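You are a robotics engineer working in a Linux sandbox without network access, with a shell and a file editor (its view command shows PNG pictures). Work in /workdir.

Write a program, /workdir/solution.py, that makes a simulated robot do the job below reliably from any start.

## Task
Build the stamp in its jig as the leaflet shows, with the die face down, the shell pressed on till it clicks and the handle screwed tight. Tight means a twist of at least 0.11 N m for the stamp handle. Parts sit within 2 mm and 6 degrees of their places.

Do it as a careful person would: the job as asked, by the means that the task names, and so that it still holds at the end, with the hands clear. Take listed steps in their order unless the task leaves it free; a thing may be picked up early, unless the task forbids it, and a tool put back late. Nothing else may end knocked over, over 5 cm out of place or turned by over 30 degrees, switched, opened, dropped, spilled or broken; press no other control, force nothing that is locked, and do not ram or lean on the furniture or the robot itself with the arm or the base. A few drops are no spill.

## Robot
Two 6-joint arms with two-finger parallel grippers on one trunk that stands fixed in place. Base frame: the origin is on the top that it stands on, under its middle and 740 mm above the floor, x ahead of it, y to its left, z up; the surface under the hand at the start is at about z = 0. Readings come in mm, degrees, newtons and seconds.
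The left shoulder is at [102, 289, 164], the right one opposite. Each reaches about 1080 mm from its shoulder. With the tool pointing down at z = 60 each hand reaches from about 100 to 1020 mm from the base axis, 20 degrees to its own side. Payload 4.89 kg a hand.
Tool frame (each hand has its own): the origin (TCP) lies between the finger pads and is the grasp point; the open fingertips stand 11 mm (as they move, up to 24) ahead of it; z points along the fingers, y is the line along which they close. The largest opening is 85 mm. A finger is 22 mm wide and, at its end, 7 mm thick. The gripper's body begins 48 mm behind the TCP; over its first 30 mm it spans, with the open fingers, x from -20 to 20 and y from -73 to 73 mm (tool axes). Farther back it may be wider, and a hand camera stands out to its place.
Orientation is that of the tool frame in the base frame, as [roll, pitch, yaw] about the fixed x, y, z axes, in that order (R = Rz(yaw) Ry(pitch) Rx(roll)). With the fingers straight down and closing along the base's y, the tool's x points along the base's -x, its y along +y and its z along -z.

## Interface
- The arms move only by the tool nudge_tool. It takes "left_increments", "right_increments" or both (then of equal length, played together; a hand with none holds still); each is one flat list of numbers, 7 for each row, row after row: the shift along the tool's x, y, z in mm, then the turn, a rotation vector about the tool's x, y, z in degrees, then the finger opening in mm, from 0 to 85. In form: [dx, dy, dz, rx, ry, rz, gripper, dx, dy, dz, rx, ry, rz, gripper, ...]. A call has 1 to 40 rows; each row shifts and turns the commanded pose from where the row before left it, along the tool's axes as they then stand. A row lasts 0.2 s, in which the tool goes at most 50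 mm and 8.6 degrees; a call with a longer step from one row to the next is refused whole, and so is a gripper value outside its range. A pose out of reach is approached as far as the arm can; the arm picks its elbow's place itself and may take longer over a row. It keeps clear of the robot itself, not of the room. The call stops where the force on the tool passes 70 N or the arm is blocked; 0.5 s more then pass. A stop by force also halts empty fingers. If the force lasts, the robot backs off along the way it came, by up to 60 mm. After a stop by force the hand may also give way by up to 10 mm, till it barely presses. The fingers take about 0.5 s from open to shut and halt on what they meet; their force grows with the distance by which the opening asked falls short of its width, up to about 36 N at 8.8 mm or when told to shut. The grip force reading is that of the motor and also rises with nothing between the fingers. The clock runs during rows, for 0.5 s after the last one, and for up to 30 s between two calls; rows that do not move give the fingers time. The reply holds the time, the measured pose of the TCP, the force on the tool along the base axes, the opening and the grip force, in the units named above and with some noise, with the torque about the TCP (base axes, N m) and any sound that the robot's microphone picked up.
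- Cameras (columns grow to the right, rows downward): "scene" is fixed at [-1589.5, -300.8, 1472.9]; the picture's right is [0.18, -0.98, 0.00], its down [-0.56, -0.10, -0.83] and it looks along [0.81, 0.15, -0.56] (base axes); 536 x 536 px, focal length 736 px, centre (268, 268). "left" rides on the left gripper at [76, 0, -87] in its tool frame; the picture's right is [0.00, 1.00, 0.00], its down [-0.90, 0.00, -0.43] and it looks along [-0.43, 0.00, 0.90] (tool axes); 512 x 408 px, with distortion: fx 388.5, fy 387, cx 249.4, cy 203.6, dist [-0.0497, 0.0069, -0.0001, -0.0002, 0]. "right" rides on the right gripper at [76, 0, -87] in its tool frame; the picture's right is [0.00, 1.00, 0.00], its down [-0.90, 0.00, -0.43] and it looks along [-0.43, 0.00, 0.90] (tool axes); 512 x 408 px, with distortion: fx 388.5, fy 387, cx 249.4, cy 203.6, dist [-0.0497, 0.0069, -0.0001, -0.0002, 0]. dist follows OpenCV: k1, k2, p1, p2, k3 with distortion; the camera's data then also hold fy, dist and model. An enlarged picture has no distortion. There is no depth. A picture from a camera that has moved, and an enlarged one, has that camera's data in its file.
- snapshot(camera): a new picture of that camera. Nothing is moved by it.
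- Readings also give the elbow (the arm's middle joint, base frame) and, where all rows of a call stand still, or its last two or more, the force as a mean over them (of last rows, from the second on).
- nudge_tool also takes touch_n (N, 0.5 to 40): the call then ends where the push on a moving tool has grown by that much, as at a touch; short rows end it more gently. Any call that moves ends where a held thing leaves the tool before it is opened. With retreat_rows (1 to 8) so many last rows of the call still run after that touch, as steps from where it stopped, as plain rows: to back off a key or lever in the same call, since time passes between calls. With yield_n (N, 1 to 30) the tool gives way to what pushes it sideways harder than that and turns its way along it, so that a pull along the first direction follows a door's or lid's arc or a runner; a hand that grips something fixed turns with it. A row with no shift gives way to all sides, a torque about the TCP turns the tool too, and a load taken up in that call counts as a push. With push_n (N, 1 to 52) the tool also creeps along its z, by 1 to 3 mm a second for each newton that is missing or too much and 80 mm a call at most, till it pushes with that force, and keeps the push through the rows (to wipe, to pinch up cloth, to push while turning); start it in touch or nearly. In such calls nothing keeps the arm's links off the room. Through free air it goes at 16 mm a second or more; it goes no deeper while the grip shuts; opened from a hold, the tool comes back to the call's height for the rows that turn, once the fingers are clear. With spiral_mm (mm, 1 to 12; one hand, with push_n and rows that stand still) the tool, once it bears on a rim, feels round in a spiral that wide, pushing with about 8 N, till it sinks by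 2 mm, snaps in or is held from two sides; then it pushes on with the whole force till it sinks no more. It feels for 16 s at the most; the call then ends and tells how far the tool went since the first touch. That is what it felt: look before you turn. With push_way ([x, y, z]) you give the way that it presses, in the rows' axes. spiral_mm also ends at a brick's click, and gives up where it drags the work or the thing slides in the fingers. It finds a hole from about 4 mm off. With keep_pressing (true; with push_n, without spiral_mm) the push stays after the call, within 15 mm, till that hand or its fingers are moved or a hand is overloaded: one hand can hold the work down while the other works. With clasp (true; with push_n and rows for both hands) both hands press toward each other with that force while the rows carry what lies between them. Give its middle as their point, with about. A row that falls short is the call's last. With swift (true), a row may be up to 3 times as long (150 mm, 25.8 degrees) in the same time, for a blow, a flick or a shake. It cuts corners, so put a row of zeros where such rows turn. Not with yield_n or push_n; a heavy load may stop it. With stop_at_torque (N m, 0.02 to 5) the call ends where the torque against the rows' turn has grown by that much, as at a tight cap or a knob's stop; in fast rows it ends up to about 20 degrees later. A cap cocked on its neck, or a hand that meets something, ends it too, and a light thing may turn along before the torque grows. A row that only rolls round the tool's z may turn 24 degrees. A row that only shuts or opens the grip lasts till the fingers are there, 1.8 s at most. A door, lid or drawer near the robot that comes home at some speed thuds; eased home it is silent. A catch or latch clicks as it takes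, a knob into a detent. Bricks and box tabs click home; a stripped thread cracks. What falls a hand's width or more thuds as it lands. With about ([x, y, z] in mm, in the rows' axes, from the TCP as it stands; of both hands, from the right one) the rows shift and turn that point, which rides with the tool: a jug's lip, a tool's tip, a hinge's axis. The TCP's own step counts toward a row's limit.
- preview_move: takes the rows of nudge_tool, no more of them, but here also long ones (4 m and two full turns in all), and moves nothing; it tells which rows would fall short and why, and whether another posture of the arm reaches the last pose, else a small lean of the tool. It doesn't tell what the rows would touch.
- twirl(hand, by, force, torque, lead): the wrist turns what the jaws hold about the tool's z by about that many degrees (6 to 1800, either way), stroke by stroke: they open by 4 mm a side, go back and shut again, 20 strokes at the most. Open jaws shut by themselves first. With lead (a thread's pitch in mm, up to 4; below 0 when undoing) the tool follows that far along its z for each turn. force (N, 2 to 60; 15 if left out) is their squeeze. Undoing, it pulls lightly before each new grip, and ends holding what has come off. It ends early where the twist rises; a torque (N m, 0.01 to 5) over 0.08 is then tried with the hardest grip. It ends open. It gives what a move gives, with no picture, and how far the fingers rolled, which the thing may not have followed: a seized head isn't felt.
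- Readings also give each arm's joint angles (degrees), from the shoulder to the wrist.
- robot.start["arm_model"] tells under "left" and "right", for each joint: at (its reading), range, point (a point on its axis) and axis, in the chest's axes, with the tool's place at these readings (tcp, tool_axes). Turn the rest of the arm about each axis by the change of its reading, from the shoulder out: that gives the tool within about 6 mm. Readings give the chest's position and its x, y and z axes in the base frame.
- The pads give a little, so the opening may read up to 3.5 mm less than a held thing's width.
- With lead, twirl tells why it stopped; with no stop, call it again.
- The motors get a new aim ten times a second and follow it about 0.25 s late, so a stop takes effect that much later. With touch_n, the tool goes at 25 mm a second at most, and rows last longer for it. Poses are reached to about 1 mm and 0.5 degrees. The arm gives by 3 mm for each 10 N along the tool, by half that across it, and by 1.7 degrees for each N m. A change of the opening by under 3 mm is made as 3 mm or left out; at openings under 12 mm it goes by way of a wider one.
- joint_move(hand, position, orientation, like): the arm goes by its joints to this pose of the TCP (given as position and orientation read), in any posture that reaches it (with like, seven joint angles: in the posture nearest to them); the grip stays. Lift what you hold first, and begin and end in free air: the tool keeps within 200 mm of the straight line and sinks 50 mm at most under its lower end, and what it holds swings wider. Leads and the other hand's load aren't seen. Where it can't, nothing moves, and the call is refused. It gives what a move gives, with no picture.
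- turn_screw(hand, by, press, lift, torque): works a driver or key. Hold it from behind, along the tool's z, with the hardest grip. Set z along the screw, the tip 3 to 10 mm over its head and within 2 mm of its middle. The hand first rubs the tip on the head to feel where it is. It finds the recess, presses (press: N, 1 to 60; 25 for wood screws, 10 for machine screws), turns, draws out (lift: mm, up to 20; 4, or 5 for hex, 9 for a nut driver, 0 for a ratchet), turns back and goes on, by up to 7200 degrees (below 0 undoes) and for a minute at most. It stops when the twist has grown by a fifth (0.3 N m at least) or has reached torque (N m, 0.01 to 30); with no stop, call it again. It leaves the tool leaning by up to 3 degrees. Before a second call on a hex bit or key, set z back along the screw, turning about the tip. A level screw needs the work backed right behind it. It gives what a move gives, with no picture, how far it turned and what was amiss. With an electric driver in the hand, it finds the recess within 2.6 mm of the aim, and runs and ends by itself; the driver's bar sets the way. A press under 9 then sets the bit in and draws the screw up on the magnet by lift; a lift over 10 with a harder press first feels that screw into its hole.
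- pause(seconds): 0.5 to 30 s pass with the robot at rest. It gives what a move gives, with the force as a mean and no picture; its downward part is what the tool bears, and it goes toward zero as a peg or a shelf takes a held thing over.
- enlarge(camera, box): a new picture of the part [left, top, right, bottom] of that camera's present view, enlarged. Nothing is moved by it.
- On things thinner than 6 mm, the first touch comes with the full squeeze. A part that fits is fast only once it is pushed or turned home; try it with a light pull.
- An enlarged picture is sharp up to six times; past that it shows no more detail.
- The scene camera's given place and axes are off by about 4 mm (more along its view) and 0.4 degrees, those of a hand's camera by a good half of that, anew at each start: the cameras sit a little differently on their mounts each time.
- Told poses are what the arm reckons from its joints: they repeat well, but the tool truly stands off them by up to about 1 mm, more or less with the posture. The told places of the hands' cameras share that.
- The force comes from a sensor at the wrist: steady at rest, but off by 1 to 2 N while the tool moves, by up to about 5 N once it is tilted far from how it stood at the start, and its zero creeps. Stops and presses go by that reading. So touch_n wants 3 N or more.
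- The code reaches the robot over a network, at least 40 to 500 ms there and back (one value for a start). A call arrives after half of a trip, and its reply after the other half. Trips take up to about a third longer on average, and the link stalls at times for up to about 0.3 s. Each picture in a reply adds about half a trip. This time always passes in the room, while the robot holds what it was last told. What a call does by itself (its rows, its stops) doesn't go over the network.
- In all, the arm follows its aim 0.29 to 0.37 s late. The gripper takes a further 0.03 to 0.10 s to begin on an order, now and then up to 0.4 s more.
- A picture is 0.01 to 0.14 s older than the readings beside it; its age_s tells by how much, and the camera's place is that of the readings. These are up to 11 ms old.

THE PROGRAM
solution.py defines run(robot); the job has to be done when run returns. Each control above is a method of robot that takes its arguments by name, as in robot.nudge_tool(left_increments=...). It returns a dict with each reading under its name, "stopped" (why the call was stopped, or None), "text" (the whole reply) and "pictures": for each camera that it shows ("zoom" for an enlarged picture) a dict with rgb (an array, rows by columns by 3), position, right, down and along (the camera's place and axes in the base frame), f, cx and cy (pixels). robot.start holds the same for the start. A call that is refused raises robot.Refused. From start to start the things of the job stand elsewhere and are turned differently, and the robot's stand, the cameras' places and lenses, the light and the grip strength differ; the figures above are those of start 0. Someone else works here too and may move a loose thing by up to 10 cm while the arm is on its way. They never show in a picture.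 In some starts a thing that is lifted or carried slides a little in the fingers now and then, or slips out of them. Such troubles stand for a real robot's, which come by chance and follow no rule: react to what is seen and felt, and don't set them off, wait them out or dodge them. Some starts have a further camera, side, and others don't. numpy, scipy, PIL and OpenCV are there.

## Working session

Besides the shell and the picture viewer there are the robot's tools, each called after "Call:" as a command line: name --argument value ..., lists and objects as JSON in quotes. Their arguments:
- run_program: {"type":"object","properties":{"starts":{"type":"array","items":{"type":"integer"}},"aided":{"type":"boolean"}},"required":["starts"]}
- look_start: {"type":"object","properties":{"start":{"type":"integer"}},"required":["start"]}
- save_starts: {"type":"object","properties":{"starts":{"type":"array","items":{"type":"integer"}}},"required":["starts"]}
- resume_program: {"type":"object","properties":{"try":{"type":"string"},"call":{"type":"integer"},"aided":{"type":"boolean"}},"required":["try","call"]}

Start 0 reads:
time: 0.0
left_position: [569.7, 443.2, 299.9]
left_orientation: [180.0, 0.0, 180.0]
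left_contact_force: [0.0, 0.0, 0.0]
left_ft_torque: [0.0, 0.0, 0.0]
left_grip_width: 85.1
left_gripper_force: 0.0
left_joint angles: [-17.8, 0.4, 0.0, 96.4, 96.8, 90.0, -17.9]
left_elbow: [65.2, 414.0, 589.0]
right_position: [558.3, -56.6, 276.3]
right_orientation: [-179.8, -0.1, 180.0]
right_contact_force: [0.0, 0.0, 0.0]
right_ft_torque: [0.0, 0.0, 0.0]
right_grip_width: 85.1
right_gripper_force: 0.0
right_joint angles: [23.6, 15.7, 0.0, 82.4, 97.9, 90.2, 23.7]
right_elbow: [162.0, -367.9, 573.1]
chest position: [-0.1, -0.0, 164.0]
chest axes: [[1.0, -0.0002, 0.0], [0.0002, 1.0, 0.0], [0.0, 0.0, 1.0]]
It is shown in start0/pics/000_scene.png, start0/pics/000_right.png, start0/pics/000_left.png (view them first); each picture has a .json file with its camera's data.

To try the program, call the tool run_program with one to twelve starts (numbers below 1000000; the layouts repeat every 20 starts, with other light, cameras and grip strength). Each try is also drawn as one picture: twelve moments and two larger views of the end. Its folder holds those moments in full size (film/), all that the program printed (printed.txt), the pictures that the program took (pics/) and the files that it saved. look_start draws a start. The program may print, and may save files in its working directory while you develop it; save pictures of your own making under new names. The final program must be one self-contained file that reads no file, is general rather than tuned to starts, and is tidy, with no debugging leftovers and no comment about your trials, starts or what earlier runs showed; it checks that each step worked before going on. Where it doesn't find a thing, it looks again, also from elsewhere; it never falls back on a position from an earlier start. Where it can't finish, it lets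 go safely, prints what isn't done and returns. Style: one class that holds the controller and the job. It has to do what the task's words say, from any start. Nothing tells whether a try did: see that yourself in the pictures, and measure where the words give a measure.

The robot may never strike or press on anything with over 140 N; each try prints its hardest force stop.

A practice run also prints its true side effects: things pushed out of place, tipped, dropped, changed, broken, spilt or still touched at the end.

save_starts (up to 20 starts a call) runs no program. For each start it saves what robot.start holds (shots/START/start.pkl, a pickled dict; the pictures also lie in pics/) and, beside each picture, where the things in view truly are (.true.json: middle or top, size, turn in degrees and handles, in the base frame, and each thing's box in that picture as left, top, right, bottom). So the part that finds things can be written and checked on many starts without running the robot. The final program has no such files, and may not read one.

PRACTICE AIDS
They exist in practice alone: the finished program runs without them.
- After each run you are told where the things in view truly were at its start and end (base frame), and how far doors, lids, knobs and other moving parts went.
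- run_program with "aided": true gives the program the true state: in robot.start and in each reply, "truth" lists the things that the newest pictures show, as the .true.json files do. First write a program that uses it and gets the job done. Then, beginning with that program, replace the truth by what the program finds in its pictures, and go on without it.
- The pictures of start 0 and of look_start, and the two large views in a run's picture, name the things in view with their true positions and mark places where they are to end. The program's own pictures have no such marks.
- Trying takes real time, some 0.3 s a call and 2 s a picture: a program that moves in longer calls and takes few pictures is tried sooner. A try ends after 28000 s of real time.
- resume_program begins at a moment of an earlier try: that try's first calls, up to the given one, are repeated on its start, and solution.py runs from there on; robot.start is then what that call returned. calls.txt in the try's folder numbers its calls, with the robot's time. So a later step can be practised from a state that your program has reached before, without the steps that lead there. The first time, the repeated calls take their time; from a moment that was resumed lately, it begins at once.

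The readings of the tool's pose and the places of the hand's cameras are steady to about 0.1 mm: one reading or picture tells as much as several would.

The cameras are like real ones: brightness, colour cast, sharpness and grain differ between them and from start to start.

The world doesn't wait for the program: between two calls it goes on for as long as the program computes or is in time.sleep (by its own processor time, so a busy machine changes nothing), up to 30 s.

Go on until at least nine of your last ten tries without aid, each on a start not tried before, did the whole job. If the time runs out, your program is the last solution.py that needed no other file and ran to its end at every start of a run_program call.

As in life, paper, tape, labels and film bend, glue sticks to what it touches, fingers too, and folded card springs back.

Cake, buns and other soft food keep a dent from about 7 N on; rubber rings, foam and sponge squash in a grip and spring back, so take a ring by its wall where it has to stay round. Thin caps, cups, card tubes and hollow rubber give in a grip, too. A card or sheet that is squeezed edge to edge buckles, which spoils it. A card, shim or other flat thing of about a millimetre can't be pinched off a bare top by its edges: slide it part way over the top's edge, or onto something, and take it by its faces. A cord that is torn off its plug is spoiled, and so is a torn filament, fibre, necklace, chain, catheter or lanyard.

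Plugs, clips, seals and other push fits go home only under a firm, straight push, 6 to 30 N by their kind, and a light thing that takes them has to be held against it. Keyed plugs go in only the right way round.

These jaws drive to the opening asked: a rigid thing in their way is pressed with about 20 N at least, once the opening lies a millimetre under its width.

```bash
cd /workdir; ls -laR . | head -50; cat start0/pics/*.json; nproc; free -g; python3 -c "import cv2, numpy, scipy; print(cv2.__version__, numpy.__version__, scipy.__version__)"; python3 --version; pip list 2>/dev/null
```

```text
.:
total 16
drwxr-xr-x  4 agent agent 4096 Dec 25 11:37 .
drwxr-xr-x 22 root  root  4096 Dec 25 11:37 ..
drwxr-xr-x  2 agent agent 4096 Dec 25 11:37 pics
drwxr-xr-x  3 agent agent 4096 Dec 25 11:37 start0

./pics:
total 8
drwxr-xr-x 2 agent agent 4096 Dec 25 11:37 .
drwxr-xr-x 4 agent agent 4096 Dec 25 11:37 ..

./start0:
total 12
drwxr-xr-x 3 agent agent 4096 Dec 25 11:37 .
drwxr-xr-x 4 agent agent 4096 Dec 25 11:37 ..
drwxr-xr-x 2 agent agent 4096 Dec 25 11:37 pics

./start0/pics:
total 896
drwxr-xr-x 2 agent agent   4096 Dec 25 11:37 .
drwxr-xr-x 3 agent agent   4096 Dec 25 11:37 ..
-rw-r--r-- 1 agent agent    272 Jan  1  1970 000_left.json
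-rw-r--r-- 1 agent agent 220160 Jan  1  1970 000_left.png
-rw-r--r-- 1 agent agent    274 Jan  1  1970 000_right.json
-rw-r--r-- 1 agent agent 240635 Jan  1  1970 000_right.png
-rw-r--r-- 1 agent agent    196 Jan  1  1970 000_scene.json
-rw-r--r-- 1 agent agent 433322 Jan  1  1970 000_scene.png
{"position": [493.3, 443.4, 387.4], "right": [0.002, 1.0, 0.0009], "down": [0.9032, -0.0022, 0.4291], "along": [0.4291, -0.0001, -0.9032], "f": 388.5, "cx": 249.4, "cy": 203.6, "fy": 387.0, "dist": [-0.0497, 0.0069, -0.0001, -0.0002, 0], "model": "radial", "age_s": 0.112}{"position": [483.4, -56.7, 363.4], "right": [0.0022, 1.0, -0.0029], "down": [0.9034, -0.0007, 0.4289], "along": [0.4289, -0.0036, -0.9034], "f": 388.5, "cx": 249.4, "cy": 203.6, "fy": 387.0, "dist": [-0.0497, 0.0069, -0.0001, -0.0002, 0], "model": "radial", "age_s": 0.123}{"position": [-1589.5, -300.8, 1472.9], "right": [0.1771, -0.9842, 0.0], "down": [-0.5555, -0.1, -0.8255], "along": [0.8124, 0.1462, -0.5644], "f": 736.3, "cx": 268.0, "cy": 268.0, "age_s": 0.102}2
               total        used        free      shared  buff/cache   available
Mem:               3           0           3           0           0           3
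Swap:              0           0           0
4.12.0 2.3.5 1.16.1
Python 3.13.15
```

View /workdir/start0/pics/000_scene.png

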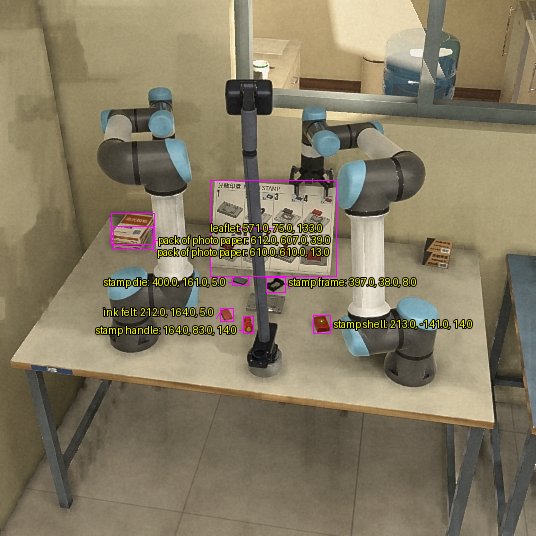

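View /workdir/start0/pics/000_right.png

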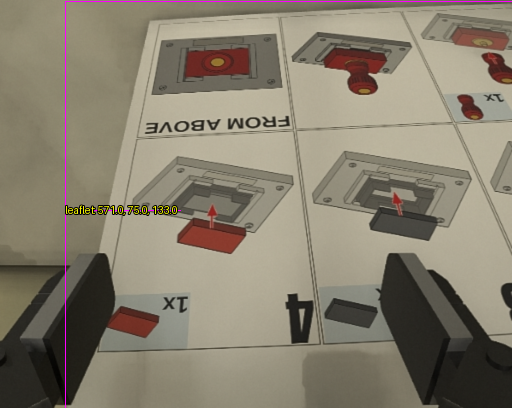

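View /workdir/start0/pics/000_left.png

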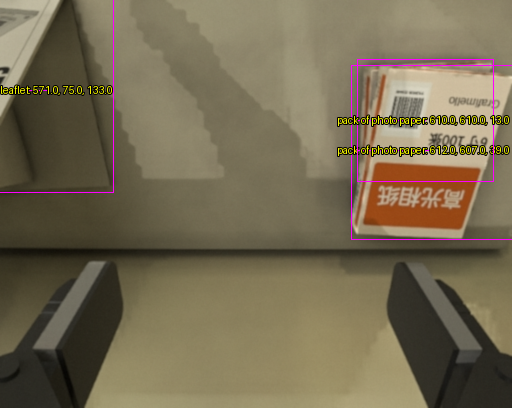

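Call:
save_starts --starts '[0,1,2,3,4,5,6,7,8,9,10,11,12,13,14,15,16,17,18,19]'

```text
shots/0: start.pkl, pics/000_scene.true.json, pics/000_right.true.json, pics/000_left.true.json
shots/1: start.pkl, pics/000_scene.true.json, pics/000_right.true.json, pics/000_left.true.json, pics/000_side.true.json
shots/2: start.pkl, pics/000_scene.true.json, pics/000_right.true.json, pics/000_left.true.json, pics/000_side.true.json
shots/3: start.pkl, pics/000_scene.true.json, pics/000_right.true.json, pics/000_left.true.json
shots/4: start.pkl, pics/000_scene.true.json, pics/000_right.true.json, pics/000_left.true.json, pics/000_side.true.json
shots/5: start.pkl, pics/000_scene.true.json, pics/000_right.true.json, pics/000_left.true.json, pics/000_side.true.json
shots/6: start.pkl, pics/000_scene.true.json, pics/000_right.true.json, pics/000_left.true.json, pics/000_side.true.json
shots/7: start.pkl, pics/000_scene.true.json, pics/000_right.true.json, pics/000_left.true.json, pics/000_side.true.json
shots/8: start.pkl, pics/000_scene.true.json, pics/000_right.true.json, pics/000_left.true.json, pics/000_side.true.json
shots/9: start.pkl, pics/000_scene.true.json, pics/000_right.true.json, pics/000_left.true.json, pics/000_side.true.json
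shots/10: start.pkl, pics/000_scene.true.json, pics/000_right.true.json, pics/000_left.true.json
shots/11: start.pkl, pics/000_scene.true.json, pics/000_right.true.json, pics/000_left.true.json
shots/12: start.pkl, pics/000_scene.true.json, pics/000_right.true.json, pics/000_left.true.json, pics/000_side.true.json
shots/13: start.pkl, pics/000_scene.true.json, pics/000_right.true.json, pics/000_left.true.json
shots/14: start.pkl, pics/000_scene.true.json, pics/000_right.true.json, pics/000_left.true.json, pics/000_side.true.json
shots/15: start.pkl, pics/000_scene.true.json, pics/000_right.true.json, pics/000_left.true.json, pics/000_side.true.json
shots/16: start.pkl, pics/000_scene.true.json, pics/000_right.true.json, pics/000_left.true.json, pics/000_side.true.json
shots/17: start.pkl, pics/000_scene.true.json, pics/000_right.true.json, pics/000_left.true.json
shots/18: start.pkl, pics/000_scene.true.json, pics/000_right.true.json, pics/000_left.true.json, pics/000_side.true.json
shots/19: start.pkl, pics/000_scene.true.json, pics/000_right.true.json, pics/000_left.true.json, pics/000_side.true.json
```

Call:
look_start --start 1

```text
time: 0.0
left_position: [614.3, 430.3, 330.4]
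left_orientation: [180.0, 0.0, -180.0]
left_contact_force: [0.0, 0.0, 0.0]
left_ft_torque: [0.0, 0.0, 0.0]
left_grip_width: 85.2
left_gripper_force: 0.1
left_joint angles: [-15.0, 6.3, 0.0, 85.8, 92.1, 90.0, -15.0]
left_elbow: [105.8, 424.9, 587.0]
right_position: [532.4, -176.4, 278.7]
right_orientation: [180.0, 0.0, -180.0]
right_contact_force: [0.0, 0.0, 0.0]
right_ft_torque: [0.0, 0.0, 0.0]
right_grip_width: 85.2
right_gripper_force: 0.1
right_joint angles: [12.7, 3.8, 0.0, 96.0, 99.8, 90.0, 12.7]
right_elbow: [86.0, -407.0, 588.0]
chest position: [-0.1, -0.2, 164.0]
chest axes: [[1.0, 0.0, 0.0], [0.0, 1.0, 0.0], [0.0, 0.0, 1.0]]
head pan, tilt: [-14.2, 66.1]
pictures: runs/002_start1/pics/000_scene.png, runs/002_start1/pics/000_right.png, runs/002_start1/pics/000_left.png, runs/002_start1/pics/000_side.png
```

```bash
cd /workdir; ls -R shots/1 runs; cat shots/0/pics/000_scene.true.json; echo; cat shots/1/pics/000_side.true.json; echo; cat shots/1/pics/000_side.json; python3 -c "
import pickle
d=pickle.load(open('shots/1/start.pkl','rb'))
for k,v in d.items():
    if k=='pictures':
        for c,p in v.items(): print(c,{a:(b if a!='rgb' else b.shape) for a,b in p.items()})
    else: print(k,':',v)
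"
```

```text
runs:
002_start1

runs/002_start1:
pics

runs/002_start1/pics:
000_left.json
000_left.png
000_right.json
000_right.png
000_scene.json
000_scene.png
000_side.json
000_side.png

shots/1:
pics
start.pkl

shots/1/pics:
000_left.json
000_left.png
000_left.true.json
000_right.json
000_right.png
000_right.true.json
000_scene.json
000_scene.png
000_scene.true.json
000_side.json
000_side.png
000_side.true.json
{"time_s": 0.0, "things": [{"name": "stamp frame", "centre": [397.0, 38.0, 8.0], "size": [58.0, 38.0, 16.0], "yaw": -32.0, "tilt": 0, "foot_top_z": [0.0, 16.0], "box": [266, 277, 285, 292]}, {"name": "stamp die", "centre": [400.0, 161.0, 5.0], "size": [48.0, 28.0, 10.0], "yaw": -108.0, "tilt": 0, "foot_top_z": [0.0, 10.0], "box": [232, 276, 248, 285]}, {"name": "ink felt", "centre": [212.0, 164.0, 5.0], "size": [48.0, 28.0, 9.0], "yaw": -149.0, "tilt": 0, "foot_top_z": [0.0, 9.0], "box": [220, 308, 233, 321]}, {"name": "stamp shell", "centre": [213.0, -141.0, 14.0], "size": [60.0, 40.0, 27.0], "yaw": -159.0, "tilt": 0, "foot_top_z": [0.0, 27.0], "box": [313, 315, 330, 333]}, {"name": "stamp handle", "centre": [164.0, 83.0, 14.0], "size": [30.0, 30.0, 56.0], "yaw": 84.0, "tilt": 85, "foot_top_z": [-6.0, 34.0], "box": [243, 316, 253, 333]}, {"name": "leaflet", "centre": [571.0, 75.0, 133.0], "size": [420.0, 193.0, 265.0], "yaw": -87.0, "tilt": 0, "foot_top_z": [0.0, 265.0], "box": [210, 180, 336, 276]}, {"name": "pack of photo paper", "centre": [612.0, 607.0, 39.0], "size": [110.0, 160.0, 26.0], "yaw": -93.0, "tilt": 0, "foot_top_z": [26.0, 52.0], "box": [111, 213, 154, 244]}, {"name": "pack of photo paper", "centre": [610.0, 610.0, 13.0], "size": [110.0, 160.0, 26.0], "yaw": -86.0, "tilt": 0, "foot_top_z": [0.0, 26.0], "box": [113, 226, 153, 249]}]}
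{"time_s": 0.0, "things": [{"name": "stamp frame", "centre": [431.0, 134.0, 8.0], "size": [58.0, 38.0, 16.0], "yaw": -94.0, "tilt": 0, "foot_top_z": [0.0, 16.0], "box": [330, 192, 347, 213]}, {"name": "stamp die", "centre": [114.0, 65.0, 5.0], "size": [48.0, 28.0, 10.0], "yaw": -149.0, "tilt": 0, "foot_top_z": [0.0, 10.0], "box": [187, 210, 211, 225]}, {"name": "ink felt", "centre": [346.0, 136.0, 5.0], "size": [48.0, 28.0, 9.0], "yaw": -87.0, "tilt": 0, "foot_top_z": [0.0, 9.0], "box": [296, 194, 308, 209]}, {"name": "stamp shell", "centre": [273.0, -138.0, 14.0], "size": [60.0, 40.0, 27.0], "yaw": -166.0, "tilt": 0, "foot_top_z": [0.0, 27.0], "box": [245, 272, 278, 295]}, {"name": "stamp handle", "centre": [463.0, 25.0, 14.0], "size": [30.0, 30.0, 56.0], "yaw": -35.0, "tilt": 85, "foot_top_z": [-6.0, 34.0], "box": [346, 218, 363, 243]}, {"name": "pack of photo paper", "centre": [662.0, 557.0, 39.0], "size": [110.0, 160.0, 26.0], "yaw": -93.0, "tilt": 0, "foot_top_z": [26.0, 52.0]}, {"name": "pack of photo paper", "centre": [660.0, 560.0, 13.0], "size": [110.0, 160.0, 26.0], "yaw": -86.0, "tilt": 0, "foot_top_z": [0.0, 26.0]}, {"name": "leaflet", "centre": [630.0, 107.0, 133.0], "size": [420.0, 193.0, 265.0], "yaw": -88.0, "tilt": 0, "foot_top_z": [0.0, 265.0], "box": [375, 74, 498, 280]}]}
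{"position": [372.4, -1010.1, 898.9], "right": [0.9991, 0.0428, 0.0], "down": [0.0276, -0.6435, -0.7649], "along": [-0.0327, 0.7642, -0.6441], "f": 619.4, "cx": 292.2, "cy": 224.8, "fy": 618.9, "dist": [-0.0012, 0.0095, -0.0016, 0.001, 0], "model": "radial", "age_s": 0.059}stopped : None
text : time: 0.0
left_position: [614.3, 430.3, 330.4]
left_orientation: [180.0, 0.0, -180.0]
left_contact_force: [0.0, 0.0, 0.0]
left_ft_torque: [0.0, 0.0, 0.0]
left_grip_width: 85.2
left_gripper_force: 0.1
left_joint angles: [-15.0, 6.3, 0.0, 85.8, 92.1, 90.0, -15.0]
left_elbow: [105.8, 424.9, 587.0]
right_position: [532.4, -176.4, 278.7]
right_orientation: [180.0, 0.0, -180.0]
right_contact_force: [0.0, 0.0, 0.0]
right_ft_torque: [0.0, 0.0, 0.0]
right_grip_width: 85.2
right_gripper_force: 0.1
right_joint angles: [12.7, 3.8, 0.0, 96.0, 99.8, 90.0, 12.7]
right_elbow: [86.0, -407.0, 588.0]
chest position: [-0.1, -0.2, 164.0]
chest axes: [[1.0, 0.0, 0.0], [0.0, 1.0, 0.0], [0.0, 0.0, 1.0]]
head pan, tilt: [-14.2, 66.1]
time : 0.0
left_position : [614.3, 430.3, 330.4]
left_orientation : [180.0, 0.0, -180.0]
left_contact_force : [0.0, 0.0, 0.0]
left_ft_torque : [0.0, 0.0, 0.0]
left_grip_width : 85.2
left_gripper_force : 0.1
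left_joint angles : [-15.0, 6.3, 0.0, 85.8, 92.1, 90.0, -15.0]
left_elbow : [105.8, 424.9, 587.0]
right_position : [532.4, -176.4, 278.7]
right_orientation : [180.0, 0.0, -180.0]
right_contact_force : [0.0, 0.0, 0.0]
right_ft_torque : [0.0, 0.0, 0.0]
right_grip_width : 85.2
right_gripper_force : 0.1
right_joint angles : [12.7, 3.8, 0.0, 96.0, 99.8, 90.0, 12.7]
right_elbow : [86.0, -407.0, 588.0]
chest position : [-0.1, -0.2, 164.0]
chest axes : [[1.0, 0.0, 0.0], [0.0, 1.0, 0.0], [0.0, 0.0, 1.0]]
head pan, tilt : [-14.2, 66.1]
scene {'position': array([-102. ,  -14.6,  839.7]), 'right': array([-0.2448, -0.9696,  0.    ]), 'down': array([-0.8866,  0.2239, -0.4047]), 'along': array([ 0.3923, -0.0991, -0.9145]), 'f': 211.9, 'cx': 268.0, 'cy': 268.0, 'age_s': 0.047, 'rgb': (536, 536, 3)}
right {'position': array([ 457.8, -177.1,  366.1]), 'right': array([-8.0e-04,  1.0e+00, -1.6e-03]), 'down': array([0.903 , 0.0014, 0.4296]), 'along': array([ 0.4296, -0.0011, -0.903 ]), 'f': 388.5, 'cx': 249.4, 'cy': 203.6, 'fy': 387.0, 'dist': array([-0.0497,  0.0069, -0.0001, -0.0002,  0.    ]), 'model': 'radial', 'age_s': 0.039, 'rgb': (408, 512, 3)}
left {'position': array([537.7, 430.5, 417.7]), 'right': array([-9.0e-04,  1.0e+00, -1.3e-03]), 'down': array([0.9028, 0.0014, 0.4302]), 'along': array([ 4.302e-01, -8.000e-04, -9.028e-01]), 'f': 388.5, 'cx': 249.4, 'cy': 203.6, 'fy': 387.0, 'dist': array([-0.0497,  0.0069, -0.0001, -0.0002,  0.    ]), 'model': 'radial', 'age_s': 0.054, 'rgb': (408, 512, 3)}
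side {'position': array([  372.4, -1010.1,   898.9]), 'right': array([0.9991, 0.0428, 0.    ]), 'down': array([ 0.0276, -0.6435, -0.7649]), 'along': array([-0.0327,  0.7642, -0.6441]), 'f': 619.4, 'cx': 292.2, 'cy': 224.8, 'fy': 618.9, 'dist': array([-0.0012,  0.0095, -0.0016,  0.001 ,  0.    ]), 'model': 'radial', 'age_s': 0.059, 'rgb': (448, 560, 3)}
arm_model : {'left': {'at': [-15.05, 6.25, 0.0, 85.8, 92.05, 90.0, -15.03], 'range': [[-170.0, 170.0], [-95.0, 112.0], [0.0, 0.0], [2.0, 164.0], [-66.0, 273.0], [-170.0, 170.0], [-175.0, 175.0]], 'point': [[60.0, 420.0, 0.0], [95.8, 286.7, 0.0], [95.8, 286.7, 0.0], [106.5, 425.3, 422.5], [484.8, 527.0, 408.5], [517.8, 404.3, 408.5], [614.4, 430.3, 308.5]], 'axis': [[0.0, 0.0, -1.0], [-0.2596, 0.9657, 0.0], [0.0, 0.0, 0.0], [-0.2596, 0.9657, 0.0], [0.2596, -0.9657, 0.0], [0.9657, 0.2596, 0.0001], [-0.0001, 0.0001, 1.0]], 'slides': [False, False, False, False, False, False, False], 'tcp': [614.4, 430.3, 166.4], 'tool_axes': [[-1.0, -0.0004, -0.0001], [-0.0004, 1.0, -0.0001], [0.0001, -0.0001, -1.0]]}, 'right': {'at': [12.67, 3.84, 0.0, 96.04, 99.85, 89.99, 12.67], 'range': [[-170.0, 170.0], [-95.0, 112.0], [0.0, 0.0], [2.0, 164.0], [-66.0, 273.0], [-170.0, 170.0], [-175.0, 175.0]], 'point': [[60.0, -420.0, 0.0], [29.7, -285.4, 0.0], [29.7, -285.4, 0.0], [86.2, -406.9, 424.1], [463.0, -322.2, 356.8], [435.1, -198.3, 356.8], [532.6, -176.4, 256.8]], 'axis': [[0.0, 0.0, 1.0], [-0.2193, 0.9756, 0.0], [0.0, 0.0, 0.0], [-0.2193, 0.9756, 0.0], [0.2193, -0.9756, 0.0], [-0.9756, -0.2193, 0.0005], [-0.0005, 0.0, -1.0]], 'slides': [False, False, False, False, False, False, False], 'tcp': [532.6, -176.4, 114.7], 'tool_axes': [[-1.0, 0.0, 0.0005], [0.0, 1.0, 0.0], [-0.0005, 0.0, -1.0]]}}
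```

View /workdir/runs/002_start1/pics/000_scene.png

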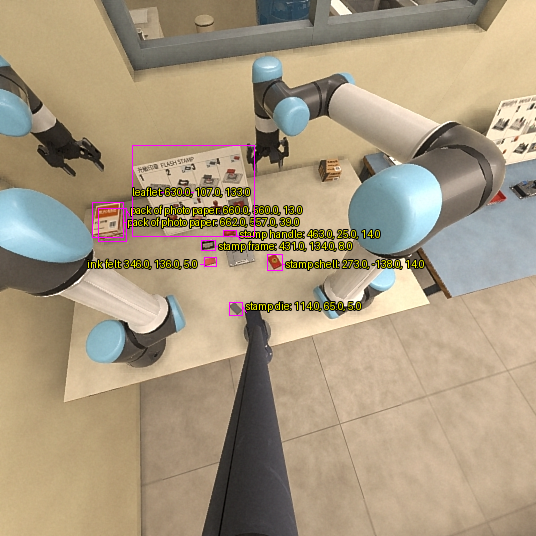

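View /workdir/runs/002_start1/pics/000_side.png

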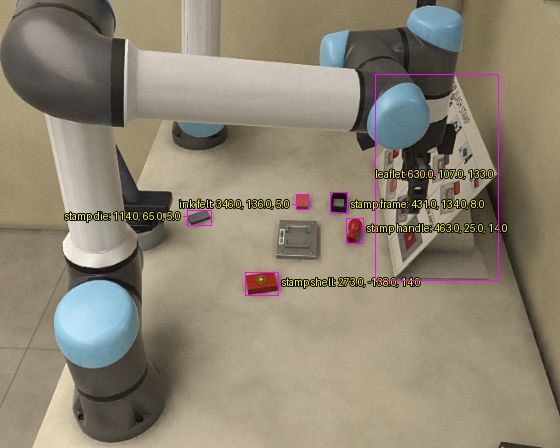

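```bash
cd /workdir; cat > tab.py <<'E'
import pickle,json,glob
for s in range(20):
    d=pickle.load(open(f'shots/{s}/start.pkl','rb'))
    th={}
    for f in glob.glob(f'shots/{s}/pics/*.true.json'):
        for t in json.load(open(f))['things']:
            th[t['name']+str(t['centre'])]=t
    print('==',s,'L',d['left_position'],'R',d['right_position'],'chest',d['chest position'], 'scene',d['pictures']['scene']['position'],d['pictures']['scene']['f'], list(d['pictures']))
    print('   '+' | '.join(f"{t['name'].replace('stamp ','')[:8]} {[int(v) for v in t['centre']]} y{int(t['yaw'])} t{t['tilt']}" for k,t in sorted(th.items()) if 'pack' not in k))
    print('   sizes', set((t['name'],tuple(t['size'])) for t in th.values()) if s in (0,1,7) else '')
E
python3 tab.py
```

```text
== 0 L [569.7, 443.2, 299.9] R [558.3, -56.6, 276.3] chest [-0.1, -0.0, 164.0] scene [-1589.5  -300.8  1472.9] 736.3 ['scene', 'right', 'left']
   ink felt [212, 164, 5] y-149 t0 | leaflet [571, 75, 133] y-87 t0 | die [400, 161, 5] y-108 t0 | frame [397, 38, 8] y-32 t0 | handle [164, 83, 14] y84 t85 | shell [213, -141, 14] y-159 t0
   sizes {('ink felt', (48.0, 28.0, 9.0)), ('stamp die', (48.0, 28.0, 10.0)), ('stamp frame', (58.0, 38.0, 16.0)), ('stamp shell', (60.0, 40.0, 27.0)), ('stamp handle', (30.0, 30.0, 56.0)), ('leaflet', (420.0, 193.0, 265.0)), ('pack of photo paper', (110.0, 160.0, 26.0))}
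== 1 L [614.3, 430.3, 330.4] R [532.4, -176.4, 278.7] chest [-0.1, -0.2, 164.0] scene [-102.   -14.6  839.7] 211.9 ['scene', 'right', 'left', 'side']
   ink felt [346, 136, 5] y-87 t0 | leaflet [630, 107, 133] y-88 t0 | die [114, 65, 5] y-149 t0 | frame [431, 134, 8] y-94 t0 | handle [463, 25, 14] y-35 t85 | shell [273, -138, 14] y-166 t0
   sizes {('ink felt', (48.0, 28.0, 9.0)), ('stamp die', (48.0, 28.0, 10.0)), ('stamp frame', (58.0, 38.0, 16.0)), ('stamp shell', (60.0, 40.0, 27.0)), ('stamp handle', (30.0, 30.0, 56.0)), ('leaflet', (420.0, 193.0, 265.0)), ('pack of photo paper', (110.0, 160.0, 26.0))}
== 2 L [524.2, 199.8, 258.6] R [664.4, -317.8, 277.0] chest [0.0, 0.1, 164.1] scene [-100.     4.5  840. ] 215.0 ['scene', 'right', 'left', 'side']
   box of l [700, -550, 31] y-97 t0 | ink felt [295, 175, 5] y61 t0 | leaflet [635, -72, 133] y-86 t0 | die [219, 137, 5] y-94 t0 | frame [364, -183, 8] y-37 t0 | handle [223, -155, 14] y115 t85 | shell [206, 12, 14] y-12 t0
   sizes 
== 3 L [474.9, 1.0, 267.9] R [557.7, -510.1, 305.3] chest [-0.1, 0.1, 164.1] scene [-101.7   -7.4  837.1] 205.8 ['scene', 'right', 'left']
   box of l [600, -600, 31] y-97 t0 | ink felt [354, -150, 5] y-32 t0 | leaflet [544, -32, 133] y-88 t0 | die [274, 231, 5] y75 t0 | frame [211, -190, 8] y18 t0 | handle [72, -261, 14] y-84 t85 | shell [45, -110, 14] y-151 t0
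   sizes 
== 4 L [519.0, 212.7, 290.7] R [520.7, -208.5, 336.9] chest [-0.1, -0.1, 164.1] scene [-93.7   2.9 845.6] 203.7 ['scene', 'right', 'left', 'side']
   ink felt [202, 210, 5] y-12 t0 | leaflet [626, 32, 133] y-86 t0 | die [418, -46, 5] y-133 t0 | frame [230, 94, 8] y131 t0 | handle [322, -245, 14] y172 t85 | shell [222, -88, 14] y-59 t0
   sizes 
== 5 L [502.6, 249.6, 325.0] R [540.9, -150.9, 272.9] chest [0.2, 0.1, 164.1] scene [-102.7    4.7  837.9] 253.4 ['scene', 'right', 'left', 'side']
   ink felt [336, 142, 5] y155 t0 | leaflet [607, -75, 133] y-95 t0 | die [174, 46, 5] y-138 t0 | frame [128, 130, 8] y-45 t0 | handle [325, -167, 14] y134 t85 | shell [146, -47, 14] y97 t0
   sizes 
== 6 L [534.9, 167.8, 280.4] R [623.9, -406.6, 265.8] chest [0.1, 0.0, 163.9] scene [-3216.    -24.4   714.2] 277.8 ['scene', 'right', 'left', 'side']
   box of l [650, -550, 31] y-97 t0 | ink felt [131, 84, 5] y-154 t0 | leaflet [592, -63, 133] y-99 t0 | die [377, 198, 5] y-58 t0 | frame [270, -147, 8] y179 t0 | handle [381, -222, 14] y33 t85 | shell [392, -59, 14] y-168 t0
   sizes 
== 7 L [518.2, 475.9, 329.9] R [558.2, -57.9, 348.8] chest [-0.1, 0.0, 164.1] scene [-95.   10.9 845.1] 276.5 ['scene', 'right', 'left', 'side']
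   ink felt [437, 344, 5] y114 t0 | leaflet [633, 218, 133] y-80 t0 | die [313, 197, 5] y-15 t0 | frame [293, -92, 8] y-22 t0 | handle [362, -110, 14] y170 t85 | shell [404, 208, 14] y-130 t0
   sizes {('ink felt', (48.0, 28.0, 9.0)), ('stamp die', (48.0, 28.0, 10.0)), ('stamp frame', (58.0, 38.0, 16.0)), ('stamp shell', (60.0, 40.0, 27.0)), ('stamp handle', (30.0, 30.0, 56.0)), ('leaflet', (420.0, 193.0, 265.0)), ('pack of photo paper', (110.0, 160.0, 26.0))}
== 8 L [597.2, 290.1, 291.1] R [597.9, -246.7, 317.5] chest [0.1, 0.0, 164.1] scene [-2706.8  -274.7  1125.9] 284.2 ['scene', 'right', 'left', 'side']
   ink felt [326, 143, 5] y154 t0 | leaflet [638, -168, 133] y-90 t0 | die [382, 69, 5] y-30 t0 | frame [287, 76, 8] y-22 t0 | handle [262, -160, 14] y-12 t85 | shell [466, 17, 14] y171 t0
   sizes 
== 9 L [489.3, 273.9, 304.6] R [547.2, -266.8, 278.9] chest [-0.0, 0.2, 164.0] scene [-2455.    146.9  1379.6] 224.9 ['scene', 'right', 'left', 'side']
   box of l [700, -550, 31] y-97 t0 | ink felt [467, 110, 5] y-78 t0 | leaflet [648, 33, 133] y-90 t0 | die [185, 45, 5] y167 t0 | frame [337, 129, 8] y-83 t0 | handle [235, -47, 14] y-82 t85 | shell [370, -154, 14] y-42 t0
   sizes 
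== 10 L [556.4, 73.0, 328.4] R [599.2, -468.3, 272.7] chest [0.1, 0.0, 164.0] scene [-1.036e+02  5.000e-01  8.370e+02] 259.4 ['scene', 'right', 'left']
   box of l [700, -650, 31] y-97 t0 | ink felt [220, 219, 5] y6 t0 | leaflet [605, -134, 133] y-85 t0 | die [472, 160, 5] y12 t0 | frame [312, -225, 8] y-56 t0 | handle [395, -274, 14] y-30 t85 | shell [221, -193, 14] y121 t0
   sizes 
== 11 L [493.8, 266.4, 346.6] R [551.7, -101.9, 307.3] chest [-0.1, -0.1, 163.9] scene [-2661.3   177.   1218.5] 224.9 ['scene', 'right', 'left']
   leaflet [503, -134, 133] y-91 t0 | die [414, 315, 5] y-33 t0
   sizes 
== 12 L [557.5, 61.6, 306.8] R [519.0, -314.6, 294.1] chest [-0.1, 0.0, 163.9] scene [-98.1 -13.8 842.9] 211.4 ['scene', 'right', 'left', 'side']
   ink felt [394, -246, 5] y-114 t0 | leaflet [647, -2, 133] y-94 t0 | die [291, 12, 5] y-141 t0 | frame [288, 120, 8] y-146 t0 | handle [420, -43, 14] y-125 t85 | shell [228, -190, 14] y-145 t0
   sizes 
== 13 L [557.5, 67.6, 336.7] R [545.5, -376.6, 330.9] chest [0.1, 0.1, 164.0] scene [-102.2  -26.   842.8] 266.9 ['scene', 'right', 'left']
   box of l [650, -600, 31] y-97 t0 | ink felt [344, -204, 5] y-38 t0 | leaflet [610, -91, 133] y-91 t0 | die [160, -40, 5] y32 t0 | frame [169, 67, 8] y95 t0 | handle [436, -88, 14] y-124 t85 | shell [207, -145, 14] y-37 t0
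   sizes 
== 14 L [705.6, 347.1, 246.0] R [606.1, -191.3, 294.5] chest [-0.0, 0.0, 163.9] scene [ -108.4 -1625.2   757. ] 736.3 ['scene', 'right', 'left', 'side']
   ink felt [243, 304, 5] y-9 t0 | leaflet [641, -117, 133] y-85 t0 | die [238, 66, 5] y71 t0 | frame [470, 98, 8] y113 t0 | handle [307, -117, 14] y-164 t85 | shell [471, -72, 14] y-43 t0
   sizes 
== 15 L [599.6, 21.7, 294.8] R [540.4, -500.1, 329.0] chest [-0.1, 0.1, 164.0] scene [-100.7  -22.2  842.7] 262.9 ['scene', 'right', 'left', 'side']
   box of l [600, -650, 31] y-97 t0 | ink felt [304, -190, 5] y17 t0 | leaflet [514, -130, 133] y-92 t0 | die [179, 76, 5] y-39 t0 | frame [354, 30, 8] y-160 t0 | handle [111, -52, 14] y150 t85 | shell [238, -261, 14] y78 t0
   sizes 
== 16 L [521.6, 207.3, 344.1] R [542.6, -261.5, 303.4] chest [0.1, -0.0, 164.0] scene [-103.7    2.9  837.1] 241.9 ['scene', 'right', 'left', 'side']
   box of l [650, -600, 31] y-97 t0 | ink felt [271, 107, 5] y-32 t0 | leaflet [557, -138, 133] y-98 t0 | die [436, 160, 5] y90 t0 | frame [138, 52, 8] y-71 t0 | handle [216, -166, 14] y96 t85 | shell [383, -89, 14] y-67 t0
   sizes 
== 17 L [640.9, 90.8, 250.6] R [680.7, -412.8, 247.6] chest [0.2, 0.1, 163.9] scene [-2723.2  -158.8  1603.6] 259.2 ['scene', 'right', 'left']
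   box of l [700, -550, 31] y-97 t0 | leaflet [615, -51, 133] y-106 t0
   sizes 
== 18 L [548.2, 118.7, 277.3] R [576.2, -390.4, 280.6] chest [0.1, -0.2, 164.0] scene [-95.2   3.9 844.1] 231.8 ['scene', 'right', 'left', 'side']
   box of l [700, -550, 31] y-97 t0 | ink felt [395, -126, 5] y-38 t0 | leaflet [586, -3, 133] y-87 t0 | die [363, 229, 5] y127 t0 | frame [266, 71, 8] y-22 t0 | handle [239, -133, 14] y11 t85 | shell [419, -268, 14] y-33 t0
   sizes 
== 19 L [598.4, 311.9, 304.6] R [535.3, -166.4, 297.8] chest [-0.1, -0.0, 164.0] scene [ -267.7 -1518.   1170.7] 736.3 ['scene', 'right', 'left', 'side']
   ink felt [473, 7, 5] y136 t0 | leaflet [648, -105, 133] y-84 t0 | die [294, 357, 5] y-14 t0 | frame [199, -54, 8] y31 t0 | handle [334, -204, 14] y36 t85 | shell [418, 151, 14] y13 t0
   sizes 
```

```bash
cd /workdir; cat > mont.py <<'E'
import cv2,numpy as np,sys
def mont(files,cols,out,w=None,labels=None):
    ims=[cv2.imread(f) if isinstance(f,str) else f for f in files]
    if w: ims=[cv2.resize(i,(w,int(i.shape[0]*w/i.shape[1])),interpolation=cv2.INTER_AREA if w<i.shape[1] else cv2.INTER_CUBIC) for i in ims]
    H=max(i.shape[0] for i in ims);W=max(i.shape[1] for i in ims)
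    rows=(len(ims)+cols-1)//cols
    o=np.zeros((rows*H,cols*W,3),np.uint8)
    for k,i in enumerate(ims):
        r,c=divmod(k,cols); o[r*H:r*H+i.shape[0],c*W:c*W+i.shape[1]]=i
        if labels: cv2.putText(o,str(labels[k]),(c*W+3,r*H+14),0,0.45,(0,255,255),1)
    cv2.imwrite(out,o)
if __name__=='__main__':
    out,cols,w=sys.argv[1],int(sys.argv[2]),int(sys.argv[3]); fs=sys.argv[4:]
    mont(fs,cols,out,w or None,[f.replace('runs/','').replace('pics/','').replace('.png','')[-34:] for f in fs])
E
python3 mont.py pics/scenes.png 5 380 $(for i in $(seq 0 19); do echo shots/$i/pics/000_scene.png; done)
```

```text
(no output)
```

View /workdir/pics/scenes.png

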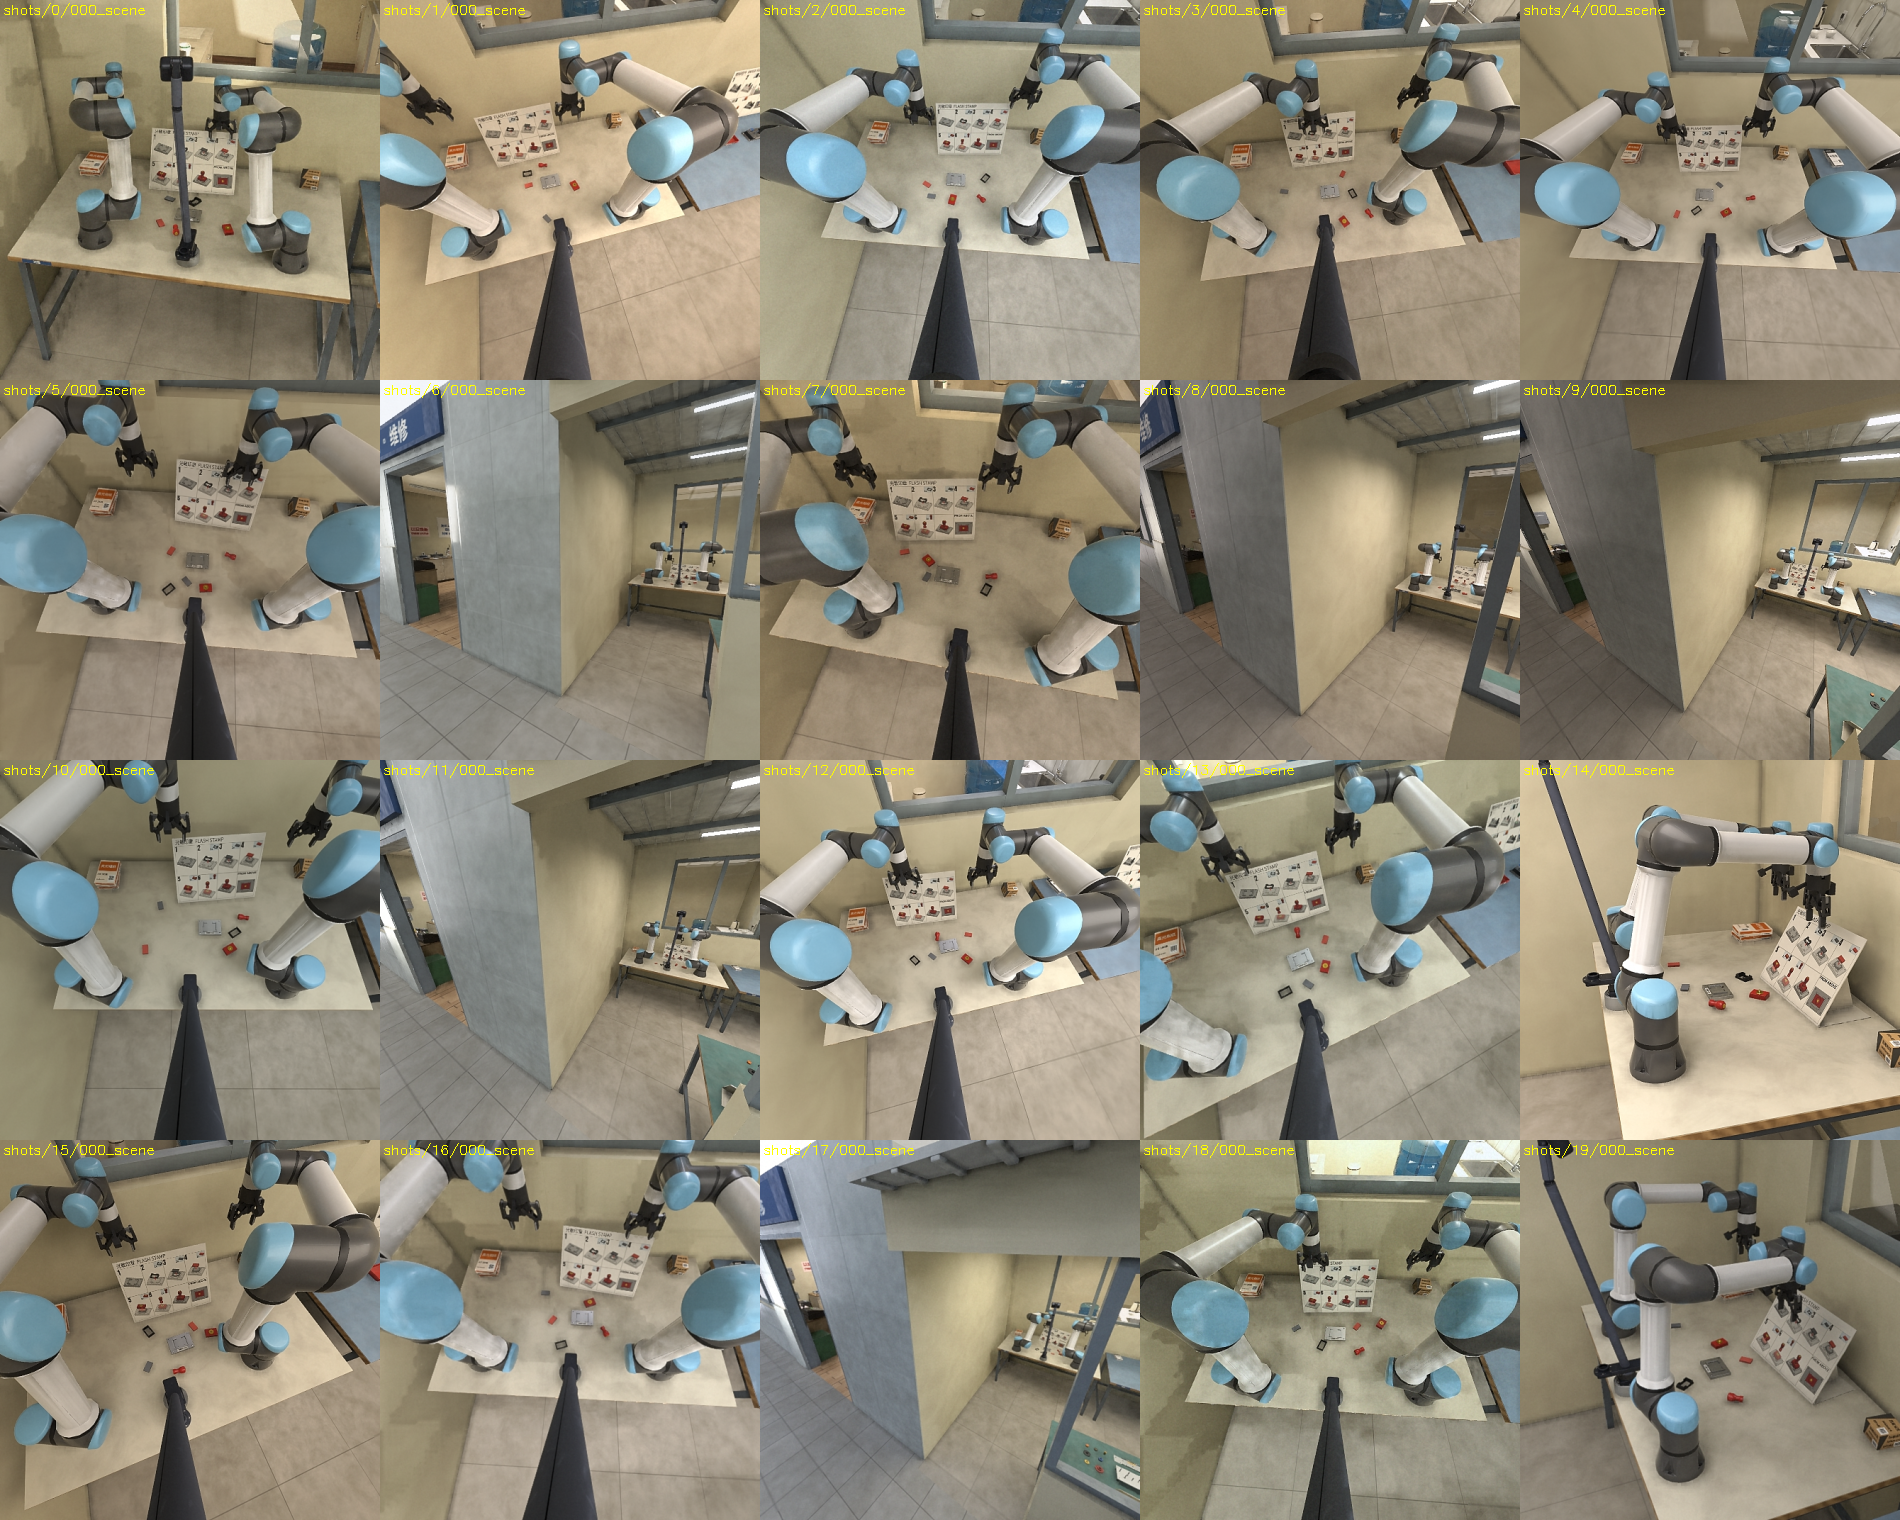

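```bash
cd /workdir; cat > lib.py <<'E'
import numpy as np, cv2, pickle
from scipy.spatial.transform import Rotation as Rot
def rpy(o): return Rot.from_euler('xyz',o,degrees=True).as_matrix()
def down(yaw=0,pitch=0):
    return Rot.from_euler('z',yaw,degrees=True).as_matrix()@Rot.from_euler('y',-pitch,degrees=True).as_matrix()@np.diag([-1.,1,-1])
class B:
    def __init__(s,robot):
        s.r=robot; s.last=robot.start; s.g={h:min(85,robot.start[h+'_grip_width']) for h in('left','right')}
    def pose(s,h): return np.array(s.last[h+'_position'],float),rpy(s.last[h+'_orientation'])
    def rows(s,h,p,R,g=None,step=40,ang=8,n=None):
        p0,R0=s.pose(h); p=np.array(p,float)
        if R is None: R=R0
        if g is not None: s.g[h]=g
        rv=Rot.from_matrix(R0.T@R).as_rotvec(degrees=True)
        n=n or int(max(1,np.ceil(np.linalg.norm(p-p0)/step),np.ceil(np.linalg.norm(rv)/ang)))
        out=[];Rc=R0
        for i in range(n):
            out+=list(Rc.T@(p-p0)/n)+list(rv/n)+[s.g[h]]
            Rc=Rc@Rot.from_rotvec(rv/n,degrees=True).as_matrix()
        return [float(v) for v in out]
    def call(s,name,**k):
        r=getattr(s.r,name)(**k)
        if 'left_position' in r: s.last=r
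        return r
    def go(s,h,p,R=None,g=None,step=40,ang=8,n=None,hold=0,**k):
        rows=s.rows(h,p,R,g,step,ang,n)+[0,0,0,0,0,0,s.g[h]]*hold
        r=s.call('nudge_tool',**{h+'_increments':rows},**k)
        s.show(h,r)
        return r
    def show(s,h,r):
        extra=[l for l in r['text'].split('\n') if not l.startswith(('left_','right_','time','chest','head'))]
        print(h,'t',r['time'],r[h+'_position'],r[h+'_orientation'],'F',r[h+'_contact_force'],'T',r[h+'_ft_torque'],'w',r[h+'_grip_width'],r[h+'_gripper_force'],r['stopped'],extra,list(r.get('pictures',{})))
    def snap(s,c): return s.r.snapshot(camera=c)['pictures'][c]
E
cat > solution.py <<'E'
import sys; sys.path.insert(0,'/workdir')
from lib import *
def run(robot):
    b=B(robot)
    h='right'
    r=b.go(h,[400,-50,330],down(0,0))
    print(r['text']); print(r.keys())
    r=b.go(h,[390,75,260],down(0,25))
    r=robot.snapshot(camera=h); print(r['text'],r.keys())
    for box in ([0,0,256,204],[256,0,512,204],[0,130,256,334],[256,130,512,334]):
        r=robot.enlarge(camera=h,box=box)
    print(r['text'],{k:(v if k!='rgb' else v.shape) for k,v in r['pictures']['zoom'].items()})
    r=b.go(h,[330,30,280],down(0,-20))
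    b.snap(h)
    r=b.go(h,[330,30,120],down(0,-20))
    b.snap(h)
E
```

```text
(no output)
```

Call:
run_program --starts '[0]' --aided true

```text
start 0: the program ran to its end; ended at 9 s after 11 calls; force stops 0; side effects: none; picture: runs/003_start0/film.png
truly, at the start (base frame, mm): stamp frame middle [397.0, 38.0, 8.0], turned -32.0 degrees; stamp die middle [400.0, 161.0, 5.0], turned -108.0 degrees; ink felt middle [212.0, 164.0, 5.0], turned -149.0 degrees; stamp shell middle [213.0, -141.0, 14.0], turned -159.0 degrees; stamp handle middle [164.0, 83.0, 14.0], turned 84.0 degrees; leaflet middle [571.0, 75.0, 133.0], turned -87.0 degrees; pack of photo paper middle [612.0, 607.0, 39.0], turned -93.0 degrees; pack of photo paper middle [610.0, 610.0, 13.0], turned -86.0 degrees
truly, at the end (base frame, mm): stamp frame middle [397.0, 38.0, 8.0], turned -32.0 degrees; stamp die middle [400.0, 161.0, 5.0], turned -108.0 degrees; ink felt middle [212.0, 164.0, 5.0], turned -149.0 degrees; stamp shell middle [213.0, -141.0, 14.0], turned -159.0 degrees; stamp handle middle [164.0, 83.0, 14.0], turned 84.0 degrees; leaflet middle [571.0, 75.0, 133.0], turned -87.0 degrees; pack of photo paper middle [612.0, 607.0, 39.0], turned -93.0 degrees; pack of photo paper middle [610.0, 610.0, 13.0], turned -86.0 degrees
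right t 1.8 [399.7, -50.1, 329.8] [-179.8, 0.2, -180.0] F [0.7, 0.3, 0.3] T [-0.05, 0.1, 0.0] w 85.1 0.0 None ["right joints allow a turn about the tool's z of: [140.0, -200.0]"] []
time: 1.8
left_position: [569.7, 443.1, 299.9]
left_orientation: [180.0, -0.1, 180.0]
left_contact_force: [0.0, -0.1, 0.1]
left_ft_torque: [0.01, -0.01, 0.0]
left_grip_width: 85.1
left_gripper_force: 0.0
left_joint angles: [-17.8, 0.5, 0.0, 96.4, 96.8, 90.0, -17.9]
left_elbow: [65.2, 414.0, 589.0]
right_position: [399.7, -50.1, 329.8]
right_orientation: [-179.8, 0.2, -180.0]
right_contact_force: [0.7, 0.3, 0.3]
right_ft_torque: [-0.05, 0.1, 0.0]
right_grip_width: 85.1
right_gripper_force: 0.0
right_joint angles: [32.1, -1.0, 0.0, 93.5, 92.5, 90.3, 32.1]
right_elbow: [49.9, -418.0, 589.0]
right joints allow a turn about the tool's z of: [140.0, -200.0]
chest position: [-0.1, -0.0, 164.0]
chest axes: [[1.0, -0.0001, 0.0], [0.0001, 1.0, 0.0], [0.0, 0.0, 1.0]]
dict_keys(['stopped', 'text', 'time', 'left_position', 'left_orientation', 'left_contact_force', 'left_ft_torque', 'left_grip_width', 'left_gripper_force', 'left_joint angles', 'left_elbow', 'right_position', 'right_orientation', 'right_contact_force', 'right_ft_torque', 'right_grip_width', 'right_gripper_force', 'right_joint angles', 'right_elbow', "right joints allow a turn about the tool's z of", 'chest position', 'chest axes', 'truth', 'pictures'])
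right t 3.3 [389.9, 75.0, 260.9] [179.8, 24.8, 179.6] F [0.9, 0.3, 0.9] T [-0.04, 0.14, 0.01] w 85.1 0.0 None ["right joints allow a turn about the tool's z of: [120.0, -220.0]"] []
taken dict_keys(['stopped', 'text', 'taken', 'truth', 'pictures'])
1.94 times; it has an f, cx and cy of its own {'position': array([285.4,  74.6, 307.9]), 'right': array([0.0047, 1.    , 0.0073]), 'down': array([ 0.6377, -0.0086,  0.7702]), 'along': array([ 0.7702,  0.0011, -0.6378]), 'f': 754.6, 'cx': -13.0, 'cy': 147.3, 'age_s': 0.122, 'rgb': (410, 512, 3)}
right t 6.5 [330.3, 30.6, 279.5] [180.0, -19.9, -179.8] F [2.1, 0.2, -0.2] T [-0.06, 0.3, 0.0] w 85.1 0.0 None ["right joints allow a turn about the tool's z of: [130.0, -210.0]"] []
right t 8.2 [329.8, 30.0, 119.9] [-179.9, -20.3, -179.8] F [0.7, 0.0, 0.4] T [0.01, 0.06, -0.01] w 85.1 0.0 None ["right joints allow a turn about the tool's z of: [130.0, -210.0]"] []
```

```bash
cd /workdir; ls runs/003_start0 runs/003_start0/pics; cat runs/003_start0/calls.txt | cut -c1-200; python3 mont.py pics/a.png 3 0 $(ls runs/003_start0/pics/*.png | grep -v 000_)
```

```text
runs/003_start0:
calls.txt
film
film.png
pics
printed.txt
solution.py

runs/003_start0/pics:
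000_left.json
000_left.png
000_right.json
000_right.png
000_scene.json
000_scene.png
003_right.json
003_right.png
004_zoom.json
004_zoom.png
005_zoom.json
005_zoom.png
006_zoom.json
006_zoom.png
007_zoom.json
007_zoom.png
010_right.json
010_right.png
012_right.json
012_right.png
1 1.8 s nudge_tool
2 3.3 s nudge_tool
3 3.5 s snapshot
4 3.7 s enlarge
5 3.9 s enlarge
6 4.2 s enlarge
7 4.3 s enlarge
8 6.5 s nudge_tool
9 6.6 s snapshot
10 8.2 s nudge_tool
11 8.4 s snapshot
```

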